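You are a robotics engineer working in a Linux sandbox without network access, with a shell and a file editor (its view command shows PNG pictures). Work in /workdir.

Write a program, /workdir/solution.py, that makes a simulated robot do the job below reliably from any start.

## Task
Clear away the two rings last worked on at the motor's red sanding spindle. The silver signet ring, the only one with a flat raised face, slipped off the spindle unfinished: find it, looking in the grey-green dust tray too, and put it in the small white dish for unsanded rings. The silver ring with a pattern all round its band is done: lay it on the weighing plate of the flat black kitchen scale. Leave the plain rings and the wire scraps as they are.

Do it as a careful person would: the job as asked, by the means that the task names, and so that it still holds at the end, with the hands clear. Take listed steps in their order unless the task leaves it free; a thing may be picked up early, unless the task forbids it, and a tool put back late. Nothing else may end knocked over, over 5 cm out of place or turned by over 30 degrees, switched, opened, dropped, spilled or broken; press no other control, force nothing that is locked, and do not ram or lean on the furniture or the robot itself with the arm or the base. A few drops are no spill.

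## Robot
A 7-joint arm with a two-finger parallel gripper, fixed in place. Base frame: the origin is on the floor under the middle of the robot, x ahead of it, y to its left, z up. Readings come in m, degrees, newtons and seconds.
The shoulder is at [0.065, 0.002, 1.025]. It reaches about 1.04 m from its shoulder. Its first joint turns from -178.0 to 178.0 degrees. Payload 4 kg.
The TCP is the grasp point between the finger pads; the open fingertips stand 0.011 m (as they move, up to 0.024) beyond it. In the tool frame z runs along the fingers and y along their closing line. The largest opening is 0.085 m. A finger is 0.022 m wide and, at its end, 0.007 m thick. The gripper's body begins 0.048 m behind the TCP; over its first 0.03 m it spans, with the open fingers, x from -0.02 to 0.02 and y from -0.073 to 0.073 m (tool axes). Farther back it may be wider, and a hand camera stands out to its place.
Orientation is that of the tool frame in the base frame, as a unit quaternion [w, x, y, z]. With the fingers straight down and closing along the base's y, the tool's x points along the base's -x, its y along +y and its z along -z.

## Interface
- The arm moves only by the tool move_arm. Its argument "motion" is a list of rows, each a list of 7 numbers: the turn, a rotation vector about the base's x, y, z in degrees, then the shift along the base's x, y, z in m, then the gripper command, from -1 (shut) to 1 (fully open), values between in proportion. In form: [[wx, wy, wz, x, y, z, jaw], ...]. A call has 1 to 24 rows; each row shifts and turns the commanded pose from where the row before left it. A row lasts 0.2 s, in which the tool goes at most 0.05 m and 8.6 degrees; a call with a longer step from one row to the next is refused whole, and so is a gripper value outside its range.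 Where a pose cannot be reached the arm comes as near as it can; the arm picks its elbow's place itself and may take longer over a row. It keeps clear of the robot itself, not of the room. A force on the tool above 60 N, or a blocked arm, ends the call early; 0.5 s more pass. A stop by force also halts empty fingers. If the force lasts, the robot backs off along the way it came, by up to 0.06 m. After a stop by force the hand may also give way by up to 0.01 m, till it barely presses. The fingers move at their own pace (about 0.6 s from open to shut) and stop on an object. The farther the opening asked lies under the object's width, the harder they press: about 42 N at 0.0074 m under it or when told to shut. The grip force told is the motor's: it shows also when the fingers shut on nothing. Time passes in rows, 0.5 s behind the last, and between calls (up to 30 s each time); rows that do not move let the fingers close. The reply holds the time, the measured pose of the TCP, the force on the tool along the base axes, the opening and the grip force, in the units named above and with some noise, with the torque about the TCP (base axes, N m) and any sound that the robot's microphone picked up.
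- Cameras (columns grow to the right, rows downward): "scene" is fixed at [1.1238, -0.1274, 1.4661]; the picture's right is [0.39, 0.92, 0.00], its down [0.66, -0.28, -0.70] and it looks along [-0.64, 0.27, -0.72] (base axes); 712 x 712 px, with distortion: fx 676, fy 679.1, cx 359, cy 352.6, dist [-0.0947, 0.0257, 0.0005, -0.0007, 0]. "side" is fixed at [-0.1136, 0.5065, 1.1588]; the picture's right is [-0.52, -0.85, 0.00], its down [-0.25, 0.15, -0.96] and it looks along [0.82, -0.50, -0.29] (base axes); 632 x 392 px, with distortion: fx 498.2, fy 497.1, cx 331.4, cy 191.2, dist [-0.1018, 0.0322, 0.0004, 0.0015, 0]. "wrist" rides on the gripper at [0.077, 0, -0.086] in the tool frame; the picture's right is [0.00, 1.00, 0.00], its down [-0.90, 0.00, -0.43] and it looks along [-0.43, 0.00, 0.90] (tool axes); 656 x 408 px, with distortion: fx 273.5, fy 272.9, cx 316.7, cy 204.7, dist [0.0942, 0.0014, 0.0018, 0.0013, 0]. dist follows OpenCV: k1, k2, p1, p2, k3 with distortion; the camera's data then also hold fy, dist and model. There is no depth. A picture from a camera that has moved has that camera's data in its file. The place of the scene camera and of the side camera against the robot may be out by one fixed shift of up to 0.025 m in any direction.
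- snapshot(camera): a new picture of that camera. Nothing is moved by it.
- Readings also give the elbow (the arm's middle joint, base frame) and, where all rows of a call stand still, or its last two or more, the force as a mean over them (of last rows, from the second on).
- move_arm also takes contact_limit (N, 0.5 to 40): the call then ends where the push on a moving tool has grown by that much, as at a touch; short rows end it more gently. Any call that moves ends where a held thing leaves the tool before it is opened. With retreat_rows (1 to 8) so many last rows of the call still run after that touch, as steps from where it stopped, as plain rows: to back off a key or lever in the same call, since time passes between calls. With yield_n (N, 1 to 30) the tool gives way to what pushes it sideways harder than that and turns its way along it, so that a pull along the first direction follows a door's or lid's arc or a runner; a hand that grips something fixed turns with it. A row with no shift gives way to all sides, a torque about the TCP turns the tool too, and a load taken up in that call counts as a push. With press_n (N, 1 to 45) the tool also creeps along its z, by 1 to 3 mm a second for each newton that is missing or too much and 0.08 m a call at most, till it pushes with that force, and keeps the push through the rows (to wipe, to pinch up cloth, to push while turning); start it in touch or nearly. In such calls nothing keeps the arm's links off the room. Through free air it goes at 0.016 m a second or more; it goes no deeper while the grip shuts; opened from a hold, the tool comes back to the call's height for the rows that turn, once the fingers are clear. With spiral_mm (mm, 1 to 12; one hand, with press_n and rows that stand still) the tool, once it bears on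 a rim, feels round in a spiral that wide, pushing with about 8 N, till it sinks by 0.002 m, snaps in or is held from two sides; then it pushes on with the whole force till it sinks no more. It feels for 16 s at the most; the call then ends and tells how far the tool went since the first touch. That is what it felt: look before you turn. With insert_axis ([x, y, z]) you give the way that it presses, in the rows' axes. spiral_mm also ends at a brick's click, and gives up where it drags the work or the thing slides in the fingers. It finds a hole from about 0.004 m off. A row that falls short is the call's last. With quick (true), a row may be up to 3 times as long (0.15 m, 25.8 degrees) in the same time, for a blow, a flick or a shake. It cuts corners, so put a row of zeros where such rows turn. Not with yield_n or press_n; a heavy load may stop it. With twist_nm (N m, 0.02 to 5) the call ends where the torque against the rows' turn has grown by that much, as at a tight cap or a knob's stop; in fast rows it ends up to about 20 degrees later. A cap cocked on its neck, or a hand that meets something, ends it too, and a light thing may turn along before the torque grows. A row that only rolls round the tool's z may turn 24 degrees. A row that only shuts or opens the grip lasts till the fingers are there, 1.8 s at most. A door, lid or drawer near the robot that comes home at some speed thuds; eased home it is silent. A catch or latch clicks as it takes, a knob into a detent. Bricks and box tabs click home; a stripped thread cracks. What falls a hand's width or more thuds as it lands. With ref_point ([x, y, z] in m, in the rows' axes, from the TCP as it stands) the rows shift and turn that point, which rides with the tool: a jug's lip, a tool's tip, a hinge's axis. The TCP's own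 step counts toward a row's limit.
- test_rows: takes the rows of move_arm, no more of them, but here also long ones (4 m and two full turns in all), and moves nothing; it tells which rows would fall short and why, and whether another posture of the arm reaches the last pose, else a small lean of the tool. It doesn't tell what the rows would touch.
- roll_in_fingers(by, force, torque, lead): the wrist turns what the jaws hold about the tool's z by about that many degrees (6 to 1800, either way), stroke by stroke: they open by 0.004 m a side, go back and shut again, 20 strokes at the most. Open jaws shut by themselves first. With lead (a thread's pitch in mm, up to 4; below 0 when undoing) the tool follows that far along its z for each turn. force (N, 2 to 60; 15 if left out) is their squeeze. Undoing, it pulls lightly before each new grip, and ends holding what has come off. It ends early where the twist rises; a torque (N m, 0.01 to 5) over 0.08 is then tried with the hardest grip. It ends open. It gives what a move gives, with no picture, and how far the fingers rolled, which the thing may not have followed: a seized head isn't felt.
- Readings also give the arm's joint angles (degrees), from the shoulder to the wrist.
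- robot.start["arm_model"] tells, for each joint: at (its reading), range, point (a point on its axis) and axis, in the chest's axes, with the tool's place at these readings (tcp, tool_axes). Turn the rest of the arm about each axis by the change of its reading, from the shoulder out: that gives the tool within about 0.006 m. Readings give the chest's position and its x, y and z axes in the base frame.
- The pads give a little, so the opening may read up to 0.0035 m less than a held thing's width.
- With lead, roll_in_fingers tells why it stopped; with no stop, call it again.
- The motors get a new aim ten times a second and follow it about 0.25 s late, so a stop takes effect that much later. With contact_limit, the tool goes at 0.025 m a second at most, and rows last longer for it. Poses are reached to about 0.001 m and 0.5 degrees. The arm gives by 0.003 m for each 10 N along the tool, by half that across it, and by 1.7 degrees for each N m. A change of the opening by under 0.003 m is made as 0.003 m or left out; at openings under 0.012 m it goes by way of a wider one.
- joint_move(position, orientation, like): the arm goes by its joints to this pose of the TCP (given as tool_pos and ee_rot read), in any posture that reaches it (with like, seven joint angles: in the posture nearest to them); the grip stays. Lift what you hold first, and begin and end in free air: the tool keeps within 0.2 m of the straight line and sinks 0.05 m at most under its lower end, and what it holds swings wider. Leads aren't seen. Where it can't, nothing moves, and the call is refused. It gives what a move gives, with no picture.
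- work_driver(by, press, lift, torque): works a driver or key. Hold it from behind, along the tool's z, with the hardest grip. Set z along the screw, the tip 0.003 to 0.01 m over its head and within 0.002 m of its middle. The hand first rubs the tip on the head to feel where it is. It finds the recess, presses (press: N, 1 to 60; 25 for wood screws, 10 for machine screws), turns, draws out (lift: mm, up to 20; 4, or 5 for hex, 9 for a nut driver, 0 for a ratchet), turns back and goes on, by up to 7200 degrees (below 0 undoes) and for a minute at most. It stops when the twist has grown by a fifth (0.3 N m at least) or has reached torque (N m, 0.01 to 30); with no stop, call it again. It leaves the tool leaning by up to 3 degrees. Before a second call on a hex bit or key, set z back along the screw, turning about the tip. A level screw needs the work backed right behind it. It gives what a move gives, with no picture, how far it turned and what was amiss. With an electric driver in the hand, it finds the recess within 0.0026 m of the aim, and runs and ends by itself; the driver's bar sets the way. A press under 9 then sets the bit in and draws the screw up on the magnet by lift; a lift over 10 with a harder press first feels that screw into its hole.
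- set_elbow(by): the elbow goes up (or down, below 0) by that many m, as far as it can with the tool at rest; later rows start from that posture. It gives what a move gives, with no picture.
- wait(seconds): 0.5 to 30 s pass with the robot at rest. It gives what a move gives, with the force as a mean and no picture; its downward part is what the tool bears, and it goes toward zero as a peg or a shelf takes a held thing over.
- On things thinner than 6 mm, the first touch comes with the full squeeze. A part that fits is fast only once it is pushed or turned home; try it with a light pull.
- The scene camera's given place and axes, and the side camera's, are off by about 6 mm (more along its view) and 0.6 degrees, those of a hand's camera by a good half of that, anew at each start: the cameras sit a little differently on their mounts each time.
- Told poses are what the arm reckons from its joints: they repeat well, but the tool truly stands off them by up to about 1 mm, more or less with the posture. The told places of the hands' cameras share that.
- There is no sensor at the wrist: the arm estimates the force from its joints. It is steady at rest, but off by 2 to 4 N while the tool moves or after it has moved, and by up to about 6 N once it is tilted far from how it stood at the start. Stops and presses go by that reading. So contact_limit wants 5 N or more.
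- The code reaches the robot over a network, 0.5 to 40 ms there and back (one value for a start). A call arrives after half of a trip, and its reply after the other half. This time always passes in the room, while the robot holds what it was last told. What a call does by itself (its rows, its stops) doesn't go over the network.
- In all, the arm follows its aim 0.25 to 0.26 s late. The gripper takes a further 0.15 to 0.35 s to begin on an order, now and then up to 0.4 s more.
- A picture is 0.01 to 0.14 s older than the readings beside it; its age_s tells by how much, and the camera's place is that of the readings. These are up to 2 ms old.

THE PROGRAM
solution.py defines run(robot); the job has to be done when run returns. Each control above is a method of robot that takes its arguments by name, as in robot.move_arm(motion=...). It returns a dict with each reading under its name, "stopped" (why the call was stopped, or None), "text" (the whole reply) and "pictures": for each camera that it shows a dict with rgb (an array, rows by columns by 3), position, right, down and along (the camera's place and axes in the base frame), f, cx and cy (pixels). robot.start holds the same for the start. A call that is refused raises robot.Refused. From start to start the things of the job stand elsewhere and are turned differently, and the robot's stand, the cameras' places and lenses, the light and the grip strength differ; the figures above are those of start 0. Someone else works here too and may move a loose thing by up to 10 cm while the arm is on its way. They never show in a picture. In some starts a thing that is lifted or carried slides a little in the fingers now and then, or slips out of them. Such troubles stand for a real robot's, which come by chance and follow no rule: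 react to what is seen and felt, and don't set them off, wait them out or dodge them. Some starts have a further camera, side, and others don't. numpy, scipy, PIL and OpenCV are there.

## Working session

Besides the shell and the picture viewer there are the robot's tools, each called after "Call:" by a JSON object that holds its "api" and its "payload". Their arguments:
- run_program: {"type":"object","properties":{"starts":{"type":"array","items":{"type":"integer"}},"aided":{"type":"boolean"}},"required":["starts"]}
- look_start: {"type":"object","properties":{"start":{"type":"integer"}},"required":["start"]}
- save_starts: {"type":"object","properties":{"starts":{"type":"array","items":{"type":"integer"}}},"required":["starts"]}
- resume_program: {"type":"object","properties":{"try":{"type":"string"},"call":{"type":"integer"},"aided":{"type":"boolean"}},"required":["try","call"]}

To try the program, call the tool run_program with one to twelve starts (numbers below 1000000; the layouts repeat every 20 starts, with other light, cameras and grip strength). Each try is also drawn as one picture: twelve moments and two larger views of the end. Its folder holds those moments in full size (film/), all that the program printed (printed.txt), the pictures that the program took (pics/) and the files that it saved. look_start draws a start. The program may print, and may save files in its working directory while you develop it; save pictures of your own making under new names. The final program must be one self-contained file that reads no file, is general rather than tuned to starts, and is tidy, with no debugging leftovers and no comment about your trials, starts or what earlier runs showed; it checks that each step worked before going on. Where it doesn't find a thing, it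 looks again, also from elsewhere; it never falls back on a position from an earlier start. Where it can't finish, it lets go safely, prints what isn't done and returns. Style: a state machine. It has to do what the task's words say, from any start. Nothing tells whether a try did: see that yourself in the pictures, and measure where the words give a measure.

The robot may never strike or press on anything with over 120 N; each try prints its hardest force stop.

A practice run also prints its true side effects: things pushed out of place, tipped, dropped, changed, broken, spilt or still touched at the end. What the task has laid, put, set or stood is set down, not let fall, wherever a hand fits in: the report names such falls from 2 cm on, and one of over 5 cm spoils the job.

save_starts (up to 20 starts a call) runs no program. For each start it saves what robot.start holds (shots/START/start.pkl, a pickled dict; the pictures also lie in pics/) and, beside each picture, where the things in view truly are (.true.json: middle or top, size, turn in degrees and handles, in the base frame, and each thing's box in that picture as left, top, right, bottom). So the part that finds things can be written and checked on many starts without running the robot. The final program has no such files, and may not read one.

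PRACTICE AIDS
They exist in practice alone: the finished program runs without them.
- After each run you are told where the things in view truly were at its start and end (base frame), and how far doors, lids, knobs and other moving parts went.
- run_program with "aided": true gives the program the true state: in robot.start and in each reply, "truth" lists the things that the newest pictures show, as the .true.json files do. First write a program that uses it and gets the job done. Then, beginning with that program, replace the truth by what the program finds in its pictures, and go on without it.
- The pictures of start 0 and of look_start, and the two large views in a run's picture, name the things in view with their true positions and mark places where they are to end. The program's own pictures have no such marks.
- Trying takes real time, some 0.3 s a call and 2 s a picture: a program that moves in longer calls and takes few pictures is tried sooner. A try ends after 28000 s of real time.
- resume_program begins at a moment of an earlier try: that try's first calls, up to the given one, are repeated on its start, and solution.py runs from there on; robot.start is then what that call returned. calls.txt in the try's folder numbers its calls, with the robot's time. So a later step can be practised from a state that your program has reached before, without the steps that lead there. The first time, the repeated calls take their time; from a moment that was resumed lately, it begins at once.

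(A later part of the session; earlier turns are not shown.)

Call:
{"api": "run_program", "payload": {"starts": [106001,109002,110005,111007,112008,113010,115016,116012,117013,118003], "aided": true}}

```text
start 106001: the program ran to its end; ended at 319 s after 162 calls; force stops 0; side effects: none; picture: runs/021_start106001/film.png
truly, at the start (base frame, m): large polished silver signet ring middle [0.489, 0.37, 0.77], turned -90.0 degrees; casting dish middle [0.715, 0.051, 0.769], turned -158.0 degrees; large patterned polished silver ring middle [0.38, 0.248, 0.767], turned -117.0 degrees; kitchen scale pan top [0.458, -0.111, 0.778], turned -94.0 degrees; kitchen scale middle [0.44, -0.11, 0.769], turned -94.0 degrees; dish for sanded rings middle [0.665, -0.115, 0.769], turned -95.0 degrees; paint brush middle [0.415, 0.055, 0.768], turned 6.0 degrees; large wide plain cast silver ring middle [0.68, 0.053, 0.769], turned -145.0 degrees; kitchen scale tare button middle [0.35, -0.159, 0.779], slid to -0.0 (shut 0.0, open 0.002); small narrow plain cast silver ring middle [0.739, 0.079, 0.768], turned 81.0 degrees; mid-size wide plain cast silver ring middle [0.432, 0.187, 0.765], turned -90.0 degrees; mid-size wide plain polished silver ring middle [0.406, 0.197, 0.766], turned 147.0 degrees; mid-size wide plain polished silver ring middle [0.405, 0.209, 0.772], turned -167.0 degrees; red polishing mop middle [0.585, 0.244, 0.769], turned -90.0 degrees; small narrow plain cast silver ring middle [0.453, 0.246, 0.765], turned -90.0 degrees; brown wire scrap middle [0.493, 0.259, 0.762], turned -90.0 degrees
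truly, at the end (base frame, m): large polished silver signet ring middle [0.721, 0.04, 0.77], turned 176.0 degrees; casting dish middle [0.715, 0.051, 0.769], turned -158.0 degrees; large patterned polished silver ring middle [0.457, -0.112, 0.785], turned 162.0 degrees; kitchen scale pan top [0.458, -0.111, 0.778], turned -94.0 degrees; sanding spindle middle [0.411, 0.418, 0.845], turned to 0.0 degrees (shut 0.0, open 360.0); mid-size wide plain polished silver ring middle [0.405, 0.209, 0.772], turned -167.0 degrees; small narrow plain cast silver ring middle [0.453, 0.246, 0.765], turned -90.0 degrees; mid-size wide plain cast silver ring middle [0.432, 0.187, 0.765], turned -90.0 degrees; brown wire scrap middle [0.493, 0.259, 0.762], turned -90.0 degrees; mid-size wide plain polished silver ring middle [0.406, 0.197, 0.766], turned 147.0 degrees; red polishing mop middle [0.585, 0.244, 0.769], turned -90.0 degrees; upper newspaper sheet middle [0.49, 0.318, 0.761], its own corners [[0.293, 0.485, 0.761], [0.302, 0.141, 0.765], [0.687, 0.15, 0.764], [0.678, 0.495, 0.766]], 100% lying open; lower newspaper sheet middle [0.492, 0.34, 0.76], its own corners [[0.295, 0.491, 0.76], [0.32, 0.162, 0.76], [0.688, 0.189, 0.761], [0.664, 0.518, 0.761]], 100% lying open; dust tray middle [0.481, 0.378, 0.783], turned -87.0 degrees; brown wire scrap middle [0.398, 0.355, 0.765], turned -90.0 degrees; paint brush middle [0.415, 0.055, 0.768], turned 6.0 degrees
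truly, parts that move: kitchen scale tare button slides from 0 (shut) to 2 (open) mm: -0 at the start, -0 to -0 on the way, -0 at the end; sanding spindle turns from 0 (shut) to 360 (open) degrees: 0 at the start, 0 to 0 on the way, 0 at the end; table drawer slides from 0 (shut) to 330 (open) mm: 92 at the start, 92 to 92 on the way, 92 at the end
grasp: the signet ring does not show where it was
done: the signet ring to the white dish
done: the patterned ring to the kitchen scale

start 109002: the program ran to its end; ended at 274 s after 141 calls; force stops 0; side effects: none; picture: runs/021_start109002/film.png
truly, at the start (base frame, m): large polished silver signet ring middle [0.539, 0.32, 0.77], turned -90.0 degrees; casting dish middle [0.693, 0.006, 0.769], turned 70.0 degrees; large patterned polished silver ring middle [0.471, 0.214, 0.767], turned -47.0 degrees; kitchen scale pan top [0.508, -0.161, 0.778], turned -94.0 degrees; paint brush middle [0.465, 0.005, 0.768], turned 6.0 degrees; kitchen scale middle [0.49, -0.16, 0.769], turned -94.0 degrees; kitchen scale tare button middle [0.4, -0.209, 0.779], slid to -0.0 (shut 0.0, open 0.002); mid-size wide plain cast silver ring middle [0.482, 0.137, 0.765], turned -90.0 degrees; mid-size wide plain polished silver ring middle [0.456, 0.146, 0.766], turned 147.0 degrees; mid-size wide plain polished silver ring middle [0.455, 0.159, 0.772], turned -167.0 degrees; small narrow plain cast silver ring middle [0.697, -0.031, 0.768], turned -51.0 degrees; small narrow plain cast silver ring middle [0.503, 0.196, 0.765], turned -90.0 degrees; large wide plain cast silver ring middle [0.718, 0.031, 0.769], turned 83.0 degrees; brown wire scrap middle [0.543, 0.209, 0.762], turned -90.0 degrees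; dish for sanded rings middle [0.715, -0.165, 0.769], turned -95.0 degrees; red polishing mop middle [0.635, 0.194, 0.769], turned -90.0 degrees
truly, at the end (base frame, m): large polished silver signet ring middle [0.682, 0.007, 0.77], turned -135.0 degrees; casting dish middle [0.693, 0.006, 0.769], turned 70.0 degrees; large patterned polished silver ring middle [0.507, -0.167, 0.785], turned -81.0 degrees; kitchen scale pan top [0.508, -0.161, 0.778], turned -94.0 degrees; sanding spindle middle [0.461, 0.368, 0.845], turned to 0.0 degrees (shut 0.0, open 360.0); mid-size wide plain polished silver ring middle [0.455, 0.159, 0.772], turned -166.0 degrees; small narrow plain cast silver ring middle [0.503, 0.196, 0.765], turned -90.0 degrees; mid-size wide plain polished silver ring middle [0.456, 0.146, 0.766], turned 147.0 degrees; brown wire scrap middle [0.543, 0.209, 0.762], turned -90.0 degrees; mid-size wide plain cast silver ring middle [0.482, 0.137, 0.765], turned -90.0 degrees; brown wire scrap middle [0.445, 0.307, 0.765], turned -90.0 degrees; upper newspaper sheet middle [0.54, 0.268, 0.761], its own corners [[0.343, 0.435, 0.761], [0.352, 0.091, 0.765], [0.737, 0.1, 0.764], [0.728, 0.445, 0.766]], 100% lying open; dust tray middle [0.528, 0.329, 0.783], turned -87.0 degrees; lower newspaper sheet middle [0.542, 0.29, 0.76], its own corners [[0.345, 0.441, 0.76], [0.37, 0.112, 0.76], [0.738, 0.139, 0.761], [0.714, 0.468, 0.761]], 100% lying open; small narrow plain cast silver ring middle [0.402, 0.292, 0.764], turned -90.0 degrees; wire scrap middle [0.45, 0.349, 0.765], turned -90.0 degrees
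truly, parts that move: kitchen scale tare button slides from 0 (shut) to 2 (open) mm: -0 at the start, -0 to -0 on the way, -0 at the end; sanding spindle turns from 0 (shut) to 360 (open) degrees: 0 at the start, 0 to 0 on the way, 0 at the end; lock bolt slides from 0 (shut) to 14 (open) mm: -0 at the start, -0 to -0 on the way, -0 at the end; table drawer slides from 0 (shut) to 330 (open) mm: 92 at the start, 92 to 92 on the way, 92 at the end
carry: the kitchen scale does not show where it was
done: the signet ring to the white dish
done: the patterned ring to the kitchen scale

start 110005: the program ran to its end; ended at 438 s after 221 calls; force stops 0; side effects: none; picture: runs/021_start110005/film.png
truly, at the start (base frame, m): large polished silver signet ring middle [0.539, 0.32, 0.77], turned -90.0 degrees; casting dish middle [0.761, -0.002, 0.769], turned 33.0 degrees; large patterned polished silver ring middle [0.457, 0.206, 0.767], turned -130.0 degrees; kitchen scale pan top [0.508, -0.161, 0.778], turned -94.0 degrees; sanding spindle middle [0.461, 0.368, 0.845], turned to 0.0 degrees (shut 0.0, open 360.0); small narrow plain cast silver ring middle [0.402, 0.292, 0.764], turned -90.0 degrees; wire scrap middle [0.45, 0.348, 0.765], turned -90.0 degrees; wire scrap middle [0.505, 0.378, 0.765], turned -90.0 degrees; lock bolt middle [0.277, 0.496, 0.721], slid to -0.0 (shut 0.0, open 0.014); dust tray middle [0.529, 0.329, 0.783], turned -87.0 degrees; drawer key middle [0.246, 0.496, 0.708], turned to -0.0 degrees (shut 0.0, open 90.0); mid-size wide plain polished silver ring middle [0.455, 0.159, 0.772], turned -167.0 degrees; lower newspaper sheet middle [0.542, 0.29, 0.76], its own corners [[0.345, 0.441, 0.76], [0.37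, 0.112, 0.76], [0.738, 0.139, 0.761], [0.714, 0.468, 0.761]], 100% lying open; mid-size wide plain polished silver ring middle [0.456, 0.146, 0.766], turned 147.0 degrees; small narrow plain cast silver ring middle [0.503, 0.196, 0.765], turned -90.0 degrees; upper newspaper sheet middle [0.54, 0.268, 0.761], its own corners [[0.343, 0.435, 0.761], [0.352, 0.091, 0.765], [0.737, 0.1, 0.764], [0.728, 0.445, 0.766]], 100% lying open
truly, at the end (base frame, m): large polished silver signet ring middle [0.756, 0.011, 0.77], turned 145.0 degrees; casting dish middle [0.761, -0.002, 0.769], turned 33.0 degrees; large patterned polished silver ring middle [0.506, -0.161, 0.785], turned -127.0 degrees; kitchen scale pan top [0.508, -0.161, 0.778], turned -94.0 degrees; sanding spindle middle [0.461, 0.368, 0.845], turned to 0.0 degrees (shut 0.0, open 360.0); mid-size wide plain polished silver ring middle [0.456, 0.159, 0.772], turned -167.0 degrees; small narrow plain cast silver ring middle [0.504, 0.196, 0.765], turned -90.0 degrees; mid-size wide plain polished silver ring middle [0.457, 0.146, 0.766], turned 147.0 degrees; brown wire scrap middle [0.543, 0.209, 0.762], turned -90.0 degrees; mid-size wide plain cast silver ring middle [0.483, 0.137, 0.765], turned -90.0 degrees; upper newspaper sheet middle [0.54, 0.268, 0.761], its own corners [[0.343, 0.435, 0.761], [0.353, 0.091, 0.765], [0.737, 0.1, 0.764], [0.728, 0.445, 0.766]], 100% lying open; dust tray middle [0.529, 0.33, 0.783], turned -87.0 degrees; lower newspaper sheet middle [0.542, 0.29, 0.76], its own corners [[0.345, 0.44, 0.76], [0.37, 0.111, 0.76], [0.739, 0.14, 0.761], [0.714, 0.469, 0.761]], 100% lying open; small narrow plain cast silver ring middle [0.402, 0.292, 0.764], turned -90.0 degrees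; red polishing mop middle [0.635, 0.194, 0.769], turned -90.0 degrees; wire scrap middle [0.505, 0.378, 0.765], turned -90.0 degrees
truly, parts that move: sanding spindle turns from 0 (shut) to 360 (open) degrees: 0 at the start, 0 to 0 on the way, 0 at the end; lock bolt slides from 0 (shut) to 14 (open) mm: -0 at the start, -0 to -0 on the way, -0 at the end; drawer key turns from 0 (shut) to 90 (open) degrees: -0 at the start, -0 to -0 on the way, -0 at the end; kitchen scale tare button slides from 0 (shut) to 2 (open) mm: -0 at the start, -0 to -0 on the way, -0 at the end; table drawer slides from 0 (shut) to 330 (open) mm: 92 at the start, 92 to 92 on the way, 92 at the end
grasp: the signet ring does not show where it was
done: the signet ring to the white dish
done: the patterned ring to the kitchen scale

start 111007: the program ran to its end; ended at 255 s after 130 calls; force stops 0; side effects: none; picture: runs/021_start111007/film.png
truly, at the start (base frame, m): large polished silver signet ring middle [0.539, 0.32, 0.77], turned -90.0 degrees; casting dish middle [0.69, -0.028, 0.769], turned -175.0 degrees; large patterned polished silver ring middle [0.455, 0.198, 0.767], turned 61.0 degrees; kitchen scale pan top [0.508, -0.161, 0.778], turned -94.0 degrees; paint brush middle [0.465, 0.005, 0.768], turned 6.0 degrees; large wide plain cast silver ring middle [0.657, -0.016, 0.769], turned -162.0 degrees; mid-size wide plain cast silver ring middle [0.482, 0.137, 0.765], turned -90.0 degrees; mid-size wide plain polished silver ring middle [0.456, 0.147, 0.766], turned 147.0 degrees; mid-size wide plain polished silver ring middle [0.455, 0.159, 0.772], turned -167.0 degrees; kitchen scale middle [0.49, -0.16, 0.769], turned -94.0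 degrees; small narrow plain cast silver ring middle [0.721, -0.008, 0.768], turned 64.0 degrees; small narrow plain cast silver ring middle [0.503, 0.196, 0.765], turned -90.0 degrees; red polishing mop middle [0.635, 0.194, 0.769], turned -90.0 degrees; brown wire scrap middle [0.543, 0.209, 0.762], turned -90.0 degrees; dish for sanded rings middle [0.715, -0.165, 0.769], turned -95.0 degrees; kitchen scale tare button middle [0.4, -0.209, 0.779], slid to -0.0 (shut 0.0, open 0.002)
truly, at the end (base frame, m): large polished silver signet ring middle [0.692, -0.04, 0.77], turned -14.0 degrees; casting dish middle [0.691, -0.028, 0.769], turned -175.0 degrees; large patterned polished silver ring middle [0.507, -0.162, 0.785], turned -84.0 degrees; kitchen scale pan top [0.508, -0.161, 0.778], turned -94.0 degrees; sanding spindle middle [0.461, 0.368, 0.845], turned to 0.0 degrees (shut 0.0, open 360.0); mid-size wide plain polished silver ring middle [0.455, 0.159, 0.772], turned -167.0 degrees; small narrow plain cast silver ring middle [0.503, 0.196, 0.765], turned -90.0 degrees; mid-size wide plain polished silver ring middle [0.456, 0.147, 0.766], turned 147.0 degrees; brown wire scrap middle [0.543, 0.209, 0.762], turned -90.0 degrees; mid-size wide plain cast silver ring middle [0.482, 0.137, 0.765], turned -90.0 degrees; upper newspaper sheet middle [0.54, 0.268, 0.761], its own corners [[0.343, 0.435, 0.761], [0.352, 0.091, 0.765], [0.737, 0.1, 0.764], [0.728, 0.445, 0.766]], 100% lying open; dust tray middle [0.528, 0.329, 0.783], turned -87.0 degrees; lower newspaper sheet middle [0.542, 0.29, 0.76], its own corners [[0.345, 0.441, 0.76], [0.37, 0.112, 0.76], [0.738, 0.139, 0.761], [0.714, 0.468, 0.761]], 100% lying open; small narrow plain cast silver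 ring middle [0.402, 0.292, 0.764], turned -90.0 degrees; red polishing mop middle [0.635, 0.194, 0.769], turned -90.0 degrees; wire scrap middle [0.505, 0.377, 0.765], turned -90.0 degrees
truly, parts that move: kitchen scale tare button slides from 0 (shut) to 2 (open) mm: -0 at the start, -0 to -0 on the way, -0 at the end; sanding spindle turns from 0 (shut) to 360 (open) degrees: 0 at the start, 0 to 0 on the way, 0 at the end; lock bolt slides from 0 (shut) to 14 (open) mm: -0 at the start, -0 to -0 on the way, -0 at the end; table drawer slides from 0 (shut) to 330 (open) mm: 92 at the start, 92 to 92 on the way, 92 at the end
grasp: there is no room for the hand
done: the signet ring to the white dish
done: the patterned ring to the kitchen scale

start 112008: the program ran to its end; ended at 298 s after 151 calls; force stops 0; side effects: none; picture: runs/021_start112008/film.png
truly, at the start (base frame, m): large polished silver signet ring middle [0.539, 0.37, 0.77], turned -90.0 degrees; casting dish middle [0.675, 0.079, 0.769], turned 169.0 degrees; large patterned polished silver ring middle [0.47, 0.25, 0.767], turned -90.0 degrees; kitchen scale pan top [0.508, -0.111, 0.778], turned -94.0 degrees; sanding spindle middle [0.461, 0.418, 0.845], turned to 0.0 degrees (shut 0.0, open 360.0); small narrow plain cast silver ring middle [0.402, 0.342, 0.764], turned -90.0 degrees; mid-size wide plain polished silver ring middle [0.455, 0.209, 0.772], turned -167.0 degrees; mid-size wide plain polished silver ring middle [0.456, 0.197, 0.766], turned 147.0 degrees; wire scrap middle [0.505, 0.428, 0.765], turned -90.0 degrees; dust tray middle [0.529, 0.38, 0.783], turned -87.0 degrees; small narrow plain cast silver ring middle [0.503, 0.246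, 0.765], turned -90.0 degrees; mid-size wide plain cast silver ring middle [0.482, 0.187, 0.765], turned -90.0 degrees; upper newspaper sheet middle [0.54, 0.318, 0.761], its own corners [[0.343, 0.485, 0.761], [0.352, 0.141, 0.765], [0.737, 0.15, 0.764], [0.728, 0.495, 0.766]], 100% lying open; lower newspaper sheet middle [0.542, 0.34, 0.76], its own corners [[0.345, 0.491, 0.76], [0.369, 0.162, 0.76], [0.738, 0.189, 0.761], [0.714, 0.518, 0.761]], 100% lying open; lock bolt middle [0.277, 0.546, 0.721], slid to -0.0 (shut 0.0, open 0.014); drawer key middle [0.246, 0.546, 0.708], turned to -0.0 degrees (shut 0.0, open 90.0)
truly, at the end (base frame, m): large polished silver signet ring middle [0.676, 0.064, 0.77], turned -89.0 degrees; casting dish middle [0.676, 0.079, 0.769], turned 169.0 degrees; large patterned polished silver ring middle [0.507, -0.113, 0.785], turned -47.0 degrees; kitchen scale pan top [0.508, -0.111, 0.778], turned -94.0 degrees; mid-size wide plain polished silver ring middle [0.455, 0.209, 0.772], turned -167.0 degrees; sanding spindle middle [0.461, 0.418, 0.845], turned to 0.0 degrees (shut 0.0, open 360.0); mid-size wide plain polished silver ring middle [0.456, 0.197, 0.766], turned 147.0 degrees; mid-size wide plain cast silver ring middle [0.482, 0.187, 0.765], turned -90.0 degrees; small narrow plain cast silver ring middle [0.503, 0.246, 0.765], turned -90.0 degrees; brown wire scrap middle [0.543, 0.259, 0.762], turned -90.0 degrees; upper newspaper sheet middle [0.54, 0.318, 0.761], its own corners [[0.343, 0.485, 0.761], [0.352, 0.141, 0.765], [0.737, 0.15, 0.764], [0.728, 0.495, 0.766]], 100% lying open; lower newspaper sheet middle [0.542, 0.34, 0.76], its own corners [[0.345, 0.491, 0.76], [0.369, 0.162, 0.76], [0.738, 0.189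, 0.761], [0.714, 0.519, 0.761]], 100% lying open; small narrow plain cast silver ring middle [0.402, 0.342, 0.764], turned -90.0 degrees; red polishing mop middle [0.635, 0.244, 0.769], turned -90.0 degrees; dust tray middle [0.528, 0.379, 0.783], turned -87.0 degrees; paint brush middle [0.465, 0.055, 0.768], turned 6.0 degrees
truly, parts that move: sanding spindle turns from 0 (shut) to 360 (open) degrees: 0 at the start, 0 to 0 on the way, 0 at the end; lock bolt slides from 0 (shut) to 14 (open) mm: -0 at the start, -0 to -0 on the way, -0 at the end; drawer key turns from 0 (shut) to 90 (open) degrees: -0 at the start, -0 to -0 on the way, -0 at the end; kitchen scale tare button slides from 0 (shut) to 2 (open) mm: -0 at the start, -0 to -0 on the way, -0 at the end; table drawer slides from 0 (shut) to 330 (open) mm: 92 at the start, 92 to 92 on the way, 92 at the end
carry: injected slip
done: the signet ring to the white dish
done: the patterned ring to the kitchen scale

start 113010: the program ran to its end; ended at 297 s after 151 calls; force stops 0; side effects: none; picture: runs/021_start113010/film.png
truly, at the start (base frame, m): large polished silver signet ring middle [0.589, 0.32, 0.77], turned -90.0 degrees; casting dish middle [0.829, 0.001, 0.769], turned 16.0 degrees; large patterned polished silver ring middle [0.488, 0.203, 0.767], turned 9.0 degrees; kitchen scale pan top [0.558, -0.161, 0.778], turned -94.0 degrees; mid-size wide plain polished silver ring middle [0.505, 0.159, 0.772], turned -167.0 degrees; mid-size wide plain polished silver ring middle [0.506, 0.147, 0.766], turned 147.0 degrees; mid-size wide plain cast silver ring middle [0.532, 0.137, 0.765], turned -90.0 degrees; small narrow plain cast silver ring middle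 [0.553, 0.196, 0.765], turned -90.0 degrees; paint brush middle [0.515, 0.005, 0.768], turned 6.0 degrees; sanding spindle middle [0.511, 0.368, 0.845], turned to 0.0 degrees (shut 0.0, open 360.0); upper newspaper sheet middle [0.59, 0.268, 0.761], its own corners [[0.393, 0.435, 0.761], [0.402, 0.091, 0.765], [0.787, 0.1, 0.764], [0.778, 0.445, 0.766]], 100% lying open; small narrow plain cast silver ring middle [0.452, 0.292, 0.764], turned -90.0 degrees; brown wire scrap middle [0.495, 0.307, 0.765], turned -90.0 degrees; red polishing mop middle [0.685, 0.194, 0.769], turned -90.0 degrees; lower newspaper sheet middle [0.592, 0.29, 0.76], its own corners [[0.395, 0.441, 0.76], [0.42, 0.112, 0.76], [0.788, 0.139, 0.761], [0.764, 0.468, 0.761]], 100% lying open; dust tray middle [0.579, 0.329, 0.783], turned -87.0 degrees
truly, at the end (base frame, m): large polished silver signet ring middle [0.823, 0.006, 0.77], turned -102.0 degrees; casting dish middle [0.829, 0.001, 0.769], turned 16.0 degrees; large patterned polished silver ring middle [0.56, -0.162, 0.785], turned -84.0 degrees; kitchen scale pan top [0.558, -0.161, 0.778], turned -94.0 degrees; sanding spindle middle [0.511, 0.368, 0.845], turned to 0.0 degrees (shut 0.0, open 360.0); mid-size wide plain polished silver ring middle [0.505, 0.159, 0.772], turned -167.0 degrees; mid-size wide plain polished silver ring middle [0.506, 0.147, 0.766], turned 146.0 degrees; small narrow plain cast silver ring middle [0.553, 0.196, 0.765], turned -90.0 degrees; small narrow plain cast silver ring middle [0.452, 0.292, 0.764], turned -90.0 degrees; brown wire scrap middle [0.495, 0.307, 0.765], turned -90.0 degrees; mid-size wide plain cast silver ring middle [0.532, 0.137, 0.765], turned -90.0 degrees; brown wire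 scrap middle [0.593, 0.209, 0.762], turned -90.0 degrees; wire scrap middle [0.5, 0.348, 0.765], turned -90.0 degrees; dust tray middle [0.578, 0.329, 0.783], turned -87.0 degrees; upper newspaper sheet middle [0.59, 0.268, 0.761], its own corners [[0.393, 0.435, 0.761], [0.402, 0.091, 0.765], [0.787, 0.1, 0.764], [0.778, 0.445, 0.766]], 100% lying open; lower newspaper sheet middle [0.592, 0.29, 0.76], its own corners [[0.395, 0.441, 0.76], [0.42, 0.112, 0.76], [0.788, 0.139, 0.761], [0.764, 0.468, 0.761]], 100% lying open
truly, parts that move: sanding spindle turns from 0 (shut) to 360 (open) degrees: 0 at the start, 0 to 0 on the way, 0 at the end; kitchen scale tare button slides from 0 (shut) to 2 (open) mm: -0 at the start, -0 to -0 on the way, -0 at the end; lock bolt slides from 0 (shut) to 14 (open) mm: -0 at the start, -0 to -0 on the way, -0 at the end; drawer key turns from 0 (shut) to 90 (open) degrees: -0 at the start, -0 to -0 on the way, -0 at the end; table drawer slides from 0 (shut) to 330 (open) mm: 92 at the start, 92 to 92 on the way, 92 at the end
carry: injected slip
done: the signet ring to the white dish
done: the patterned ring to the kitchen scale

start 115016: the program ran to its end; ended at 290 s after 151 calls; force stops 0; side effects: none; picture: runs/021_start115016/film.png
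truly, at the start (base frame, m): large polished silver signet ring middle [0.539, 0.42, 0.77], turned -90.0 degrees; casting dish middle [0.757, 0.084, 0.769], turned 14.0 degrees; large patterned polished silver ring middle [0.47, 0.3, 0.767], turned -90.0 degrees; kitchen scale pan top [0.508, -0.061, 0.778], turned -94.0 degrees; paint brush middle [0.465, 0.105, 0.768], turned 6.0 degrees; kitchen scale middle [0.49, -0.06, 0.769], turned -94.0 degrees; kitchen scale tare button middle [0.4, -0.109, 0.779], slid to -0.0 (shut 0.0, open 0.002); mid-size wide plain cast silver ring middle [0.482, 0.237, 0.765], turned -90.0 degrees; mid-size wide plain polished silver ring middle [0.456, 0.247, 0.766], turned 147.0 degrees; mid-size wide plain polished silver ring middle [0.455, 0.259, 0.772], turned -167.0 degrees; small narrow plain cast silver ring middle [0.729, 0.059, 0.768], turned -107.0 degrees; small narrow plain cast silver ring middle [0.503, 0.296, 0.765], turned -90.0 degrees; dish for sanded rings middle [0.715, -0.065, 0.769], turned -95.0 degrees; brown wire scrap middle [0.543, 0.309, 0.762], turned -90.0 degrees; red polishing mop middle [0.635, 0.294, 0.769], turned -90.0 degrees; large wide plain cast silver ring middle [0.792, 0.077, 0.769], turned 27.0 degrees
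truly, at the end (base frame, m): large polished silver signet ring middle [0.752, 0.097, 0.77], turned 169.0 degrees; casting dish middle [0.757, 0.084, 0.769], turned 14.0 degrees; large patterned polished silver ring middle [0.509, -0.06, 0.785], turned -122.0 degrees; kitchen scale pan top [0.508, -0.061, 0.778], turned -94.0 degrees; mid-size wide plain polished silver ring middle [0.455, 0.259, 0.772], turned -167.0 degrees; mid-size wide plain cast silver ring middle [0.482, 0.237, 0.765], turned -90.0 degrees; mid-size wide plain polished silver ring middle [0.456, 0.247, 0.766], turned 147.0 degrees; small narrow plain cast silver ring middle [0.503, 0.296, 0.765], turned -90.0 degrees; paint brush middle [0.465, 0.105, 0.768], turned 6.0 degrees; brown wire scrap middle [0.543, 0.309, 0.762], turned -90.0 degrees; sanding spindle middle [0.461, 0.468, 0.845], turned to 0.0 degrees (shut 0.0, open 360.0); red polishing mop middle [0.635, 0.294, 0.769], turned -90.0 degrees; upper newspaper sheet middle [0.54, 0.368, 0.761], its own corners [[0.344, 0.535, 0.761], [0.352, 0.191, 0.765], [0.737, 0.2, 0.764], [0.728, 0.545, 0.766]], 100% lying open; lower newspaper sheet middle [0.542, 0.39, 0.76], its own corners [[0.345, 0.541, 0.76], [0.37, 0.212, 0.76], [0.738, 0.239, 0.761], [0.714, 0.568, 0.761]], 100% lying open; brown wire scrap middle [0.445, 0.407, 0.765], turned -90.0 degrees; small narrow plain cast silver ring middle [0.402, 0.392, 0.764], turned -90.0 degrees
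truly, parts that move: kitchen scale tare button slides from 0 (shut) to 2 (open) mm: -0 at the start, -0 to -0 on the way, -0 at the end; sanding spindle turns from 0 (shut) to 360 (open) degrees: 0 at the start, 0 to 0 on the way, 0 at the end; table drawer slides from 0 (shut) to 330 (open) mm: 92 at the start, 92 to 92 on the way, 92 at the end
carry: injected slip
done: the signet ring to the white dish
done: the patterned ring to the kitchen scale

start 116012: the program ran to its end; ended at 381 s after 199 calls; force stops 0; side effects: none; picture: runs/021_start116012/film.png
truly, at the start (base frame, m): large polished silver signet ring middle [0.489, 0.37, 0.77], turned -90.0 degrees; casting dish middle [0.701, 0.029, 0.769], turned -14.0 degrees; large patterned polished silver ring middle [0.42, 0.25, 0.767], turned -90.0 degrees; kitchen scale pan top [0.458, -0.111, 0.778], turned -94.0 degrees; sanding spindle middle [0.411, 0.418, 0.845], turned to 0.0 degrees (shut 0.0, open 360.0); small narrow plain cast silver ring middle [0.352, 0.342, 0.764], turned -90.0 degrees; brown wire scrap middle [0.395, 0.357, 0.765], turned -90.0 degrees; wire scrap middle [0.4, 0.398, 0.765], turned -90.0 degrees; wire scrap middle [0.398, 0.435, 0.765], turned -90.0 degrees; wire scrap middle [0.455, 0.428, 0.765], turned -90.0 degrees; dust tray middle [0.479, 0.379, 0.783], turned -87.0 degrees; mid-size wide plain polished silver ring middle [0.405, 0.209, 0.772], turned -167.0 degrees; mid-size wide plain polished silver ring middle [0.406, 0.197, 0.766], turned 147.0 degrees; small narrow plain cast silver ring middle [0.453, 0.246, 0.765], turned -90.0 degrees; motor switch middle [0.299, 0.599, 0.768], turned to 0.0 degrees (shut 0.0, open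 50.0); lower newspaper sheet middle [0.492, 0.34, 0.76], its own corners [[0.295, 0.491, 0.76], [0.32, 0.162, 0.76], [0.688, 0.189, 0.761], [0.664, 0.518, 0.761]], 100% lying open
truly, at the end (base frame, m): large polished silver signet ring middle [0.703, 0.035, 0.77], turned -93.0 degrees; casting dish middle [0.701, 0.029, 0.769], turned -14.0 degrees; large patterned polished silver ring middle [0.458, -0.112, 0.785], turned -141.0 degrees; kitchen scale pan top [0.458, -0.111, 0.778], turned -94.0 degrees; sanding spindle middle [0.411, 0.418, 0.845], turned to 0.0 degrees (shut 0.0, open 360.0); mid-size wide plain polished silver ring middle [0.409, 0.212, 0.772], turned -161.0 degrees; small narrow plain cast silver ring middle [0.458, 0.244, 0.765], turned -89.0 degrees; mid-size wide plain cast silver ring middle [0.438, 0.184, 0.765], turned -89.0 degrees; mid-size wide plain polished silver ring middle [0.412, 0.2, 0.766], turned 149.0 degrees; red polishing mop middle [0.59, 0.243, 0.769], turned -89.0 degrees; upper newspaper sheet middle [0.494, 0.315, 0.763], its own corners [[0.295, 0.48, 0.761], [0.309, 0.136, 0.765], [0.694, 0.151, 0.762], [0.678, 0.495, 0.78]], 100% lying open; lower newspaper sheet middle [0.496, 0.338, 0.76], its own corners [[0.297, 0.486, 0.76], [0.326, 0.157, 0.76], [0.695, 0.19, 0.761], [0.665, 0.519, 0.761]], 100% lying open; dust tray middle [0.472, 0.391, 0.783], turned -83.0 degrees; brown wire scrap middle [0.392, 0.36, 0.765], turned -84.0 degrees; paint brush middle [0.415, 0.055, 0.768], turned 6.0 degrees; small narrow plain cast silver ring middle [0.356, 0.339, 0.764], turned -89.0 degrees
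truly, parts that move: sanding spindle turns from 0 (shut) to 360 (open) degrees: 0 at the start, 0 to 0 on the way, 0 at the end; motor switch turns from 0 (shut) to 50 (open) degrees: 0 at the start, 0 to 0 on the way, 0 at the end; kitchen scale tare button slides from 0 (shut) to 2 (open) mm: -0 at the start, -0 to -0 on the way, -0 at the end; table drawer slides from 0 (shut) to 330 (open) mm: 92 at the start, 92 to 92 on the way, 92 at the end
grasp: the signet ring does not show where it was
grasp: the fingers did not close on the ring
grasp: the fingers did not close on the ring
done: the signet ring to the white dish
done: the patterned ring to the kitchen scale

start 117013: the program ran to its end; ended at 307 s after 161 calls; force stops 0; side effects: none; picture: runs/021_start117013/film.png
truly, at the start (base frame, m): large polished silver signet ring middle [0.489, 0.37, 0.77], turned -90.0 degrees; casting dish middle [0.628, 0.08, 0.769], turned -6.0 degrees; large patterned polished silver ring middle [0.42, 0.25, 0.767], turned -90.0 degrees; kitchen scale pan top [0.458, -0.111, 0.778], turned -94.0 degrees; paint brush middle [0.415, 0.055, 0.768], turned 6.0 degrees; kitchen scale middle [0.44, -0.11, 0.769], turned -94.0 degrees; kitchen scale tare button middle [0.35, -0.159, 0.779], slid to -0.0 (shut 0.0, open 0.002); small narrow plain cast silver ring middle [0.593, 0.066, 0.768], turned -127.0 degrees; mid-size wide plain cast silver ring middle [0.432, 0.187, 0.765], turned -90.0 degrees; mid-size wide plain polished silver ring middle [0.406, 0.197, 0.766], turned 147.0 degrees; mid-size wide plain polished silver ring middle [0.405, 0.209, 0.772], turned -167.0 degrees; large wide plain cast silver ring middle [0.658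, 0.062, 0.769], turned 7.0 degrees; dish for sanded rings middle [0.665, -0.115, 0.769], turned -95.0 degrees; small narrow plain cast silver ring middle [0.453, 0.246, 0.765], turned -90.0 degrees; brown wire scrap middle [0.493, 0.259, 0.762], turned -90.0 degrees; red polishing mop middle [0.585, 0.244, 0.769], turned -90.0 degrees
truly, at the end (base frame, m): large polished silver signet ring middle [0.63, 0.092, 0.77], turned -31.0 degrees; casting dish middle [0.629, 0.08, 0.769], turned -6.0 degrees; large patterned polished silver ring middle [0.456, -0.113, 0.785], turned -18.0 degrees; kitchen scale pan top [0.458, -0.111, 0.778], turned -94.0 degrees; mid-size wide plain polished silver ring middle [0.405, 0.214, 0.772], turned -162.0 degrees; sanding spindle middle [0.411, 0.418, 0.845], turned to 0.0 degrees (shut 0.0, open 360.0); small narrow plain cast silver ring middle [0.455, 0.245, 0.765], turned -90.0 degrees; mid-size wide plain cast silver ring middle [0.434, 0.185, 0.765], turned -90.0 degrees; brown wire scrap middle [0.495, 0.258, 0.762], turned -90.0 degrees; mid-size wide plain polished silver ring middle [0.408, 0.201, 0.766], turned 148.0 degrees; red polishing mop middle [0.586, 0.244, 0.769], turned -89.0 degrees; upper newspaper sheet middle [0.491, 0.317, 0.761], its own corners [[0.292, 0.482, 0.761], [0.305, 0.138, 0.765], [0.689, 0.152, 0.764], [0.677, 0.496, 0.766]], 100% lying open; lower newspaper sheet middle [0.492, 0.339, 0.76], its own corners [[0.294, 0.488, 0.76], [0.322, 0.159, 0.76], [0.691, 0.191, 0.761], [0.662, 0.52, 0.761]], 100% lying open; dust tray middle [0.479, 0.378, 0.783], turned -87.0 degrees; brown wire scrap middle [0.395, 0.355, 0.765], turned -89.0 degrees; paint brush middle [0.415, 0.055, 0.768], turned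 6.0 degrees
truly, parts that move: kitchen scale tare button slides from 0 (shut) to 2 (open) mm: -0 at the start, -0 to -0 on the way, -0 at the end; sanding spindle turns from 0 (shut) to 360 (open) degrees: 0 at the start, 0 to 0 on the way, 0 at the end
grasp: the patterned ring does not show where it was
done: the signet ring to the white dish
done: the patterned ring to the kitchen scale

start 118003: the program ran to its end; ended at 235 s after 121 calls; force stops 0; side effects: none; picture: runs/021_start118003/film.png
truly, at the start (base frame, m): large polished silver signet ring middle [0.539, 0.37, 0.77], turned -90.0 degrees; casting dish middle [0.754, 0.053, 0.769], turned -154.0 degrees; large patterned polished silver ring middle [0.439, 0.252, 0.767], turned 54.0 degrees; kitchen scale pan top [0.508, -0.111, 0.778], turned -94.0 degrees; sanding spindle middle [0.461, 0.418, 0.845], turned to 0.0 degrees (shut 0.0, open 360.0); small narrow plain cast silver ring middle [0.402, 0.342, 0.764], turned -90.0 degrees; lock bolt middle [0.277, 0.546, 0.721], slid to -0.0 (shut 0.0, open 0.014); drawer key middle [0.246, 0.546, 0.708], turned to -0.0 degrees (shut 0.0, open 90.0); mid-size wide plain polished silver ring middle [0.455, 0.209, 0.772], turned -167.0 degrees; wire scrap middle [0.505, 0.428, 0.765], turned -90.0 degrees; mid-size wide plain polished silver ring middle [0.456, 0.196, 0.766], turned 147.0 degrees; dust tray middle [0.529, 0.379, 0.783], turned -87.0 degrees; small narrow plain cast silver ring middle [0.503, 0.246, 0.765], turned -90.0 degrees
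truly, at the end (base frame, m): large polished silver signet ring middle [0.775, 0.052, 0.77], turned 180.0 degrees; casting dish middle [0.754, 0.053, 0.769], turned -153.0 degrees; large patterned polished silver ring middle [0.506, -0.112, 0.785], turned 51.0 degrees; kitchen scale pan top [0.508, -0.111, 0.778], turned -94.0 degrees; sanding spindle middle [0.461, 0.418, 0.845], turned to 0.0 degrees (shut 0.0, open 360.0); mid-size wide plain polished silver ring middle [0.455, 0.209, 0.772], turned -167.0 degrees; mid-size wide plain polished silver ring middle [0.456, 0.196, 0.766], turned 147.0 degrees; mid-size wide plain cast silver ring middle [0.482, 0.187, 0.765], turned -90.0 degrees; small narrow plain cast silver ring middle [0.503, 0.246, 0.765], turned -90.0 degrees; brown wire scrap middle [0.543, 0.259, 0.762], turned -90.0 degrees; upper newspaper sheet middle [0.54, 0.318, 0.761], its own corners [[0.343, 0.485, 0.761], [0.352, 0.141, 0.765], [0.737, 0.15, 0.764], [0.728, 0.495, 0.766]], 100% lying open; lower newspaper sheet middle [0.542, 0.34, 0.76], its own corners [[0.345, 0.491, 0.76], [0.37, 0.162, 0.76], [0.738, 0.189, 0.761], [0.714, 0.518, 0.761]], 100% lying open; small narrow plain cast silver ring middle [0.402, 0.342, 0.764], turned -90.0 degrees; red polishing mop middle [0.635, 0.244, 0.769], turned -90.0 degrees; dust tray middle [0.529, 0.379, 0.783], turned -87.0 degrees; paint brush middle [0.465, 0.055, 0.768], turned 6.0 degrees
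truly, parts that move: sanding spindle turns from 0 (shut) to 360 (open) degrees: 0 at the start, 0 to 0 on the way, 0 at the end; lock bolt slides from 0 (shut) to 14 (open) mm: -0 at the start, -0 to -0 on the way, -0 at the end; drawer key turns from 0 (shut) to 90 (open) degrees: -0 at the start, -0 to -0 on the way, -0 at the end; kitchen scale tare button slides from 0 (shut) to 2 (open) mm: -0 at the start, -0 to -0 on the way, -0 at the end; table drawer slides from 0 (shut) to 330 (open) mm: 92 at the start, 92 to 92 on the way, 92 at the end
done: the signet ring to the white dish
done: the patterned ring to the kitchen scale
```

```bash
cd /workdir && ls && cat build.sh && wc -l src/*.py && ls runs | tail -30
```

```text
__pycache__
ba_ref.json
ba_ref.py
base.py
brief.py
build.sh
cam.py
crops.py
dev.py
dump.py
dv.py
ed.py
exp1.py
exp2.py
exp3.py
exp4.py
inj.sh
mont.py
ph.pkl
pics
res.py
ring1.py
rings.pkl
runs
shots
solution.py
src
src_bak1
start0
summ.py
t1.py
t_box.py
t_cal.py
t_crop.py
t_edge.py
t_edge2.py
t_edge3.py
t_edge4.py
t_ev.py
t_hov.py
t_mop.py
t_mos.py
t_ph.py
t_plan.py
t_ring.py
t_ring2.py
t_ring3.py
t_sp.py
v
vA.py
vA.py.pkl
vB.py
vB.py.pkl
vC.py
vC.py.pkl
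#!/bin/bash
cd /workdir/src; cat [a-g]_*.py > ../solution.py; [ "$1" = dev ] && cat z_dev.py >> ../solution.py; [ -n "$2" ] && cat $2 >> ../solution.py; cd ..; python3 -c "import solution" && wc -l solution.py
  166 src/a_head.py
  148 src/b_cam.py
  247 src/c_things.py
  245 src/d_rings.py
   78 src/e_arm.py
  177 src/f_plan.py
  386 src/g_job.py
   65 src/gather.py
   37 src/z_dev.py
   45 src/z_edge.py
   57 src/z_inject.py
 1651 total
015_start119015
016_start106001
017_start106001
018_start120002
018_start120007
018_start120013
019_start121001
019_start122004
019_start123006
019_start124009
019_start125011
019_start126012
019_start127015
019_start128017
020_start123006
020_start124009
020_start129019
020_start130003
020_start131014
020_start132018
021_start106001
021_start109002
021_start110005
021_start111007
021_start112008
021_start113010
021_start115016
021_start116012
021_start117013
021_start118003
```

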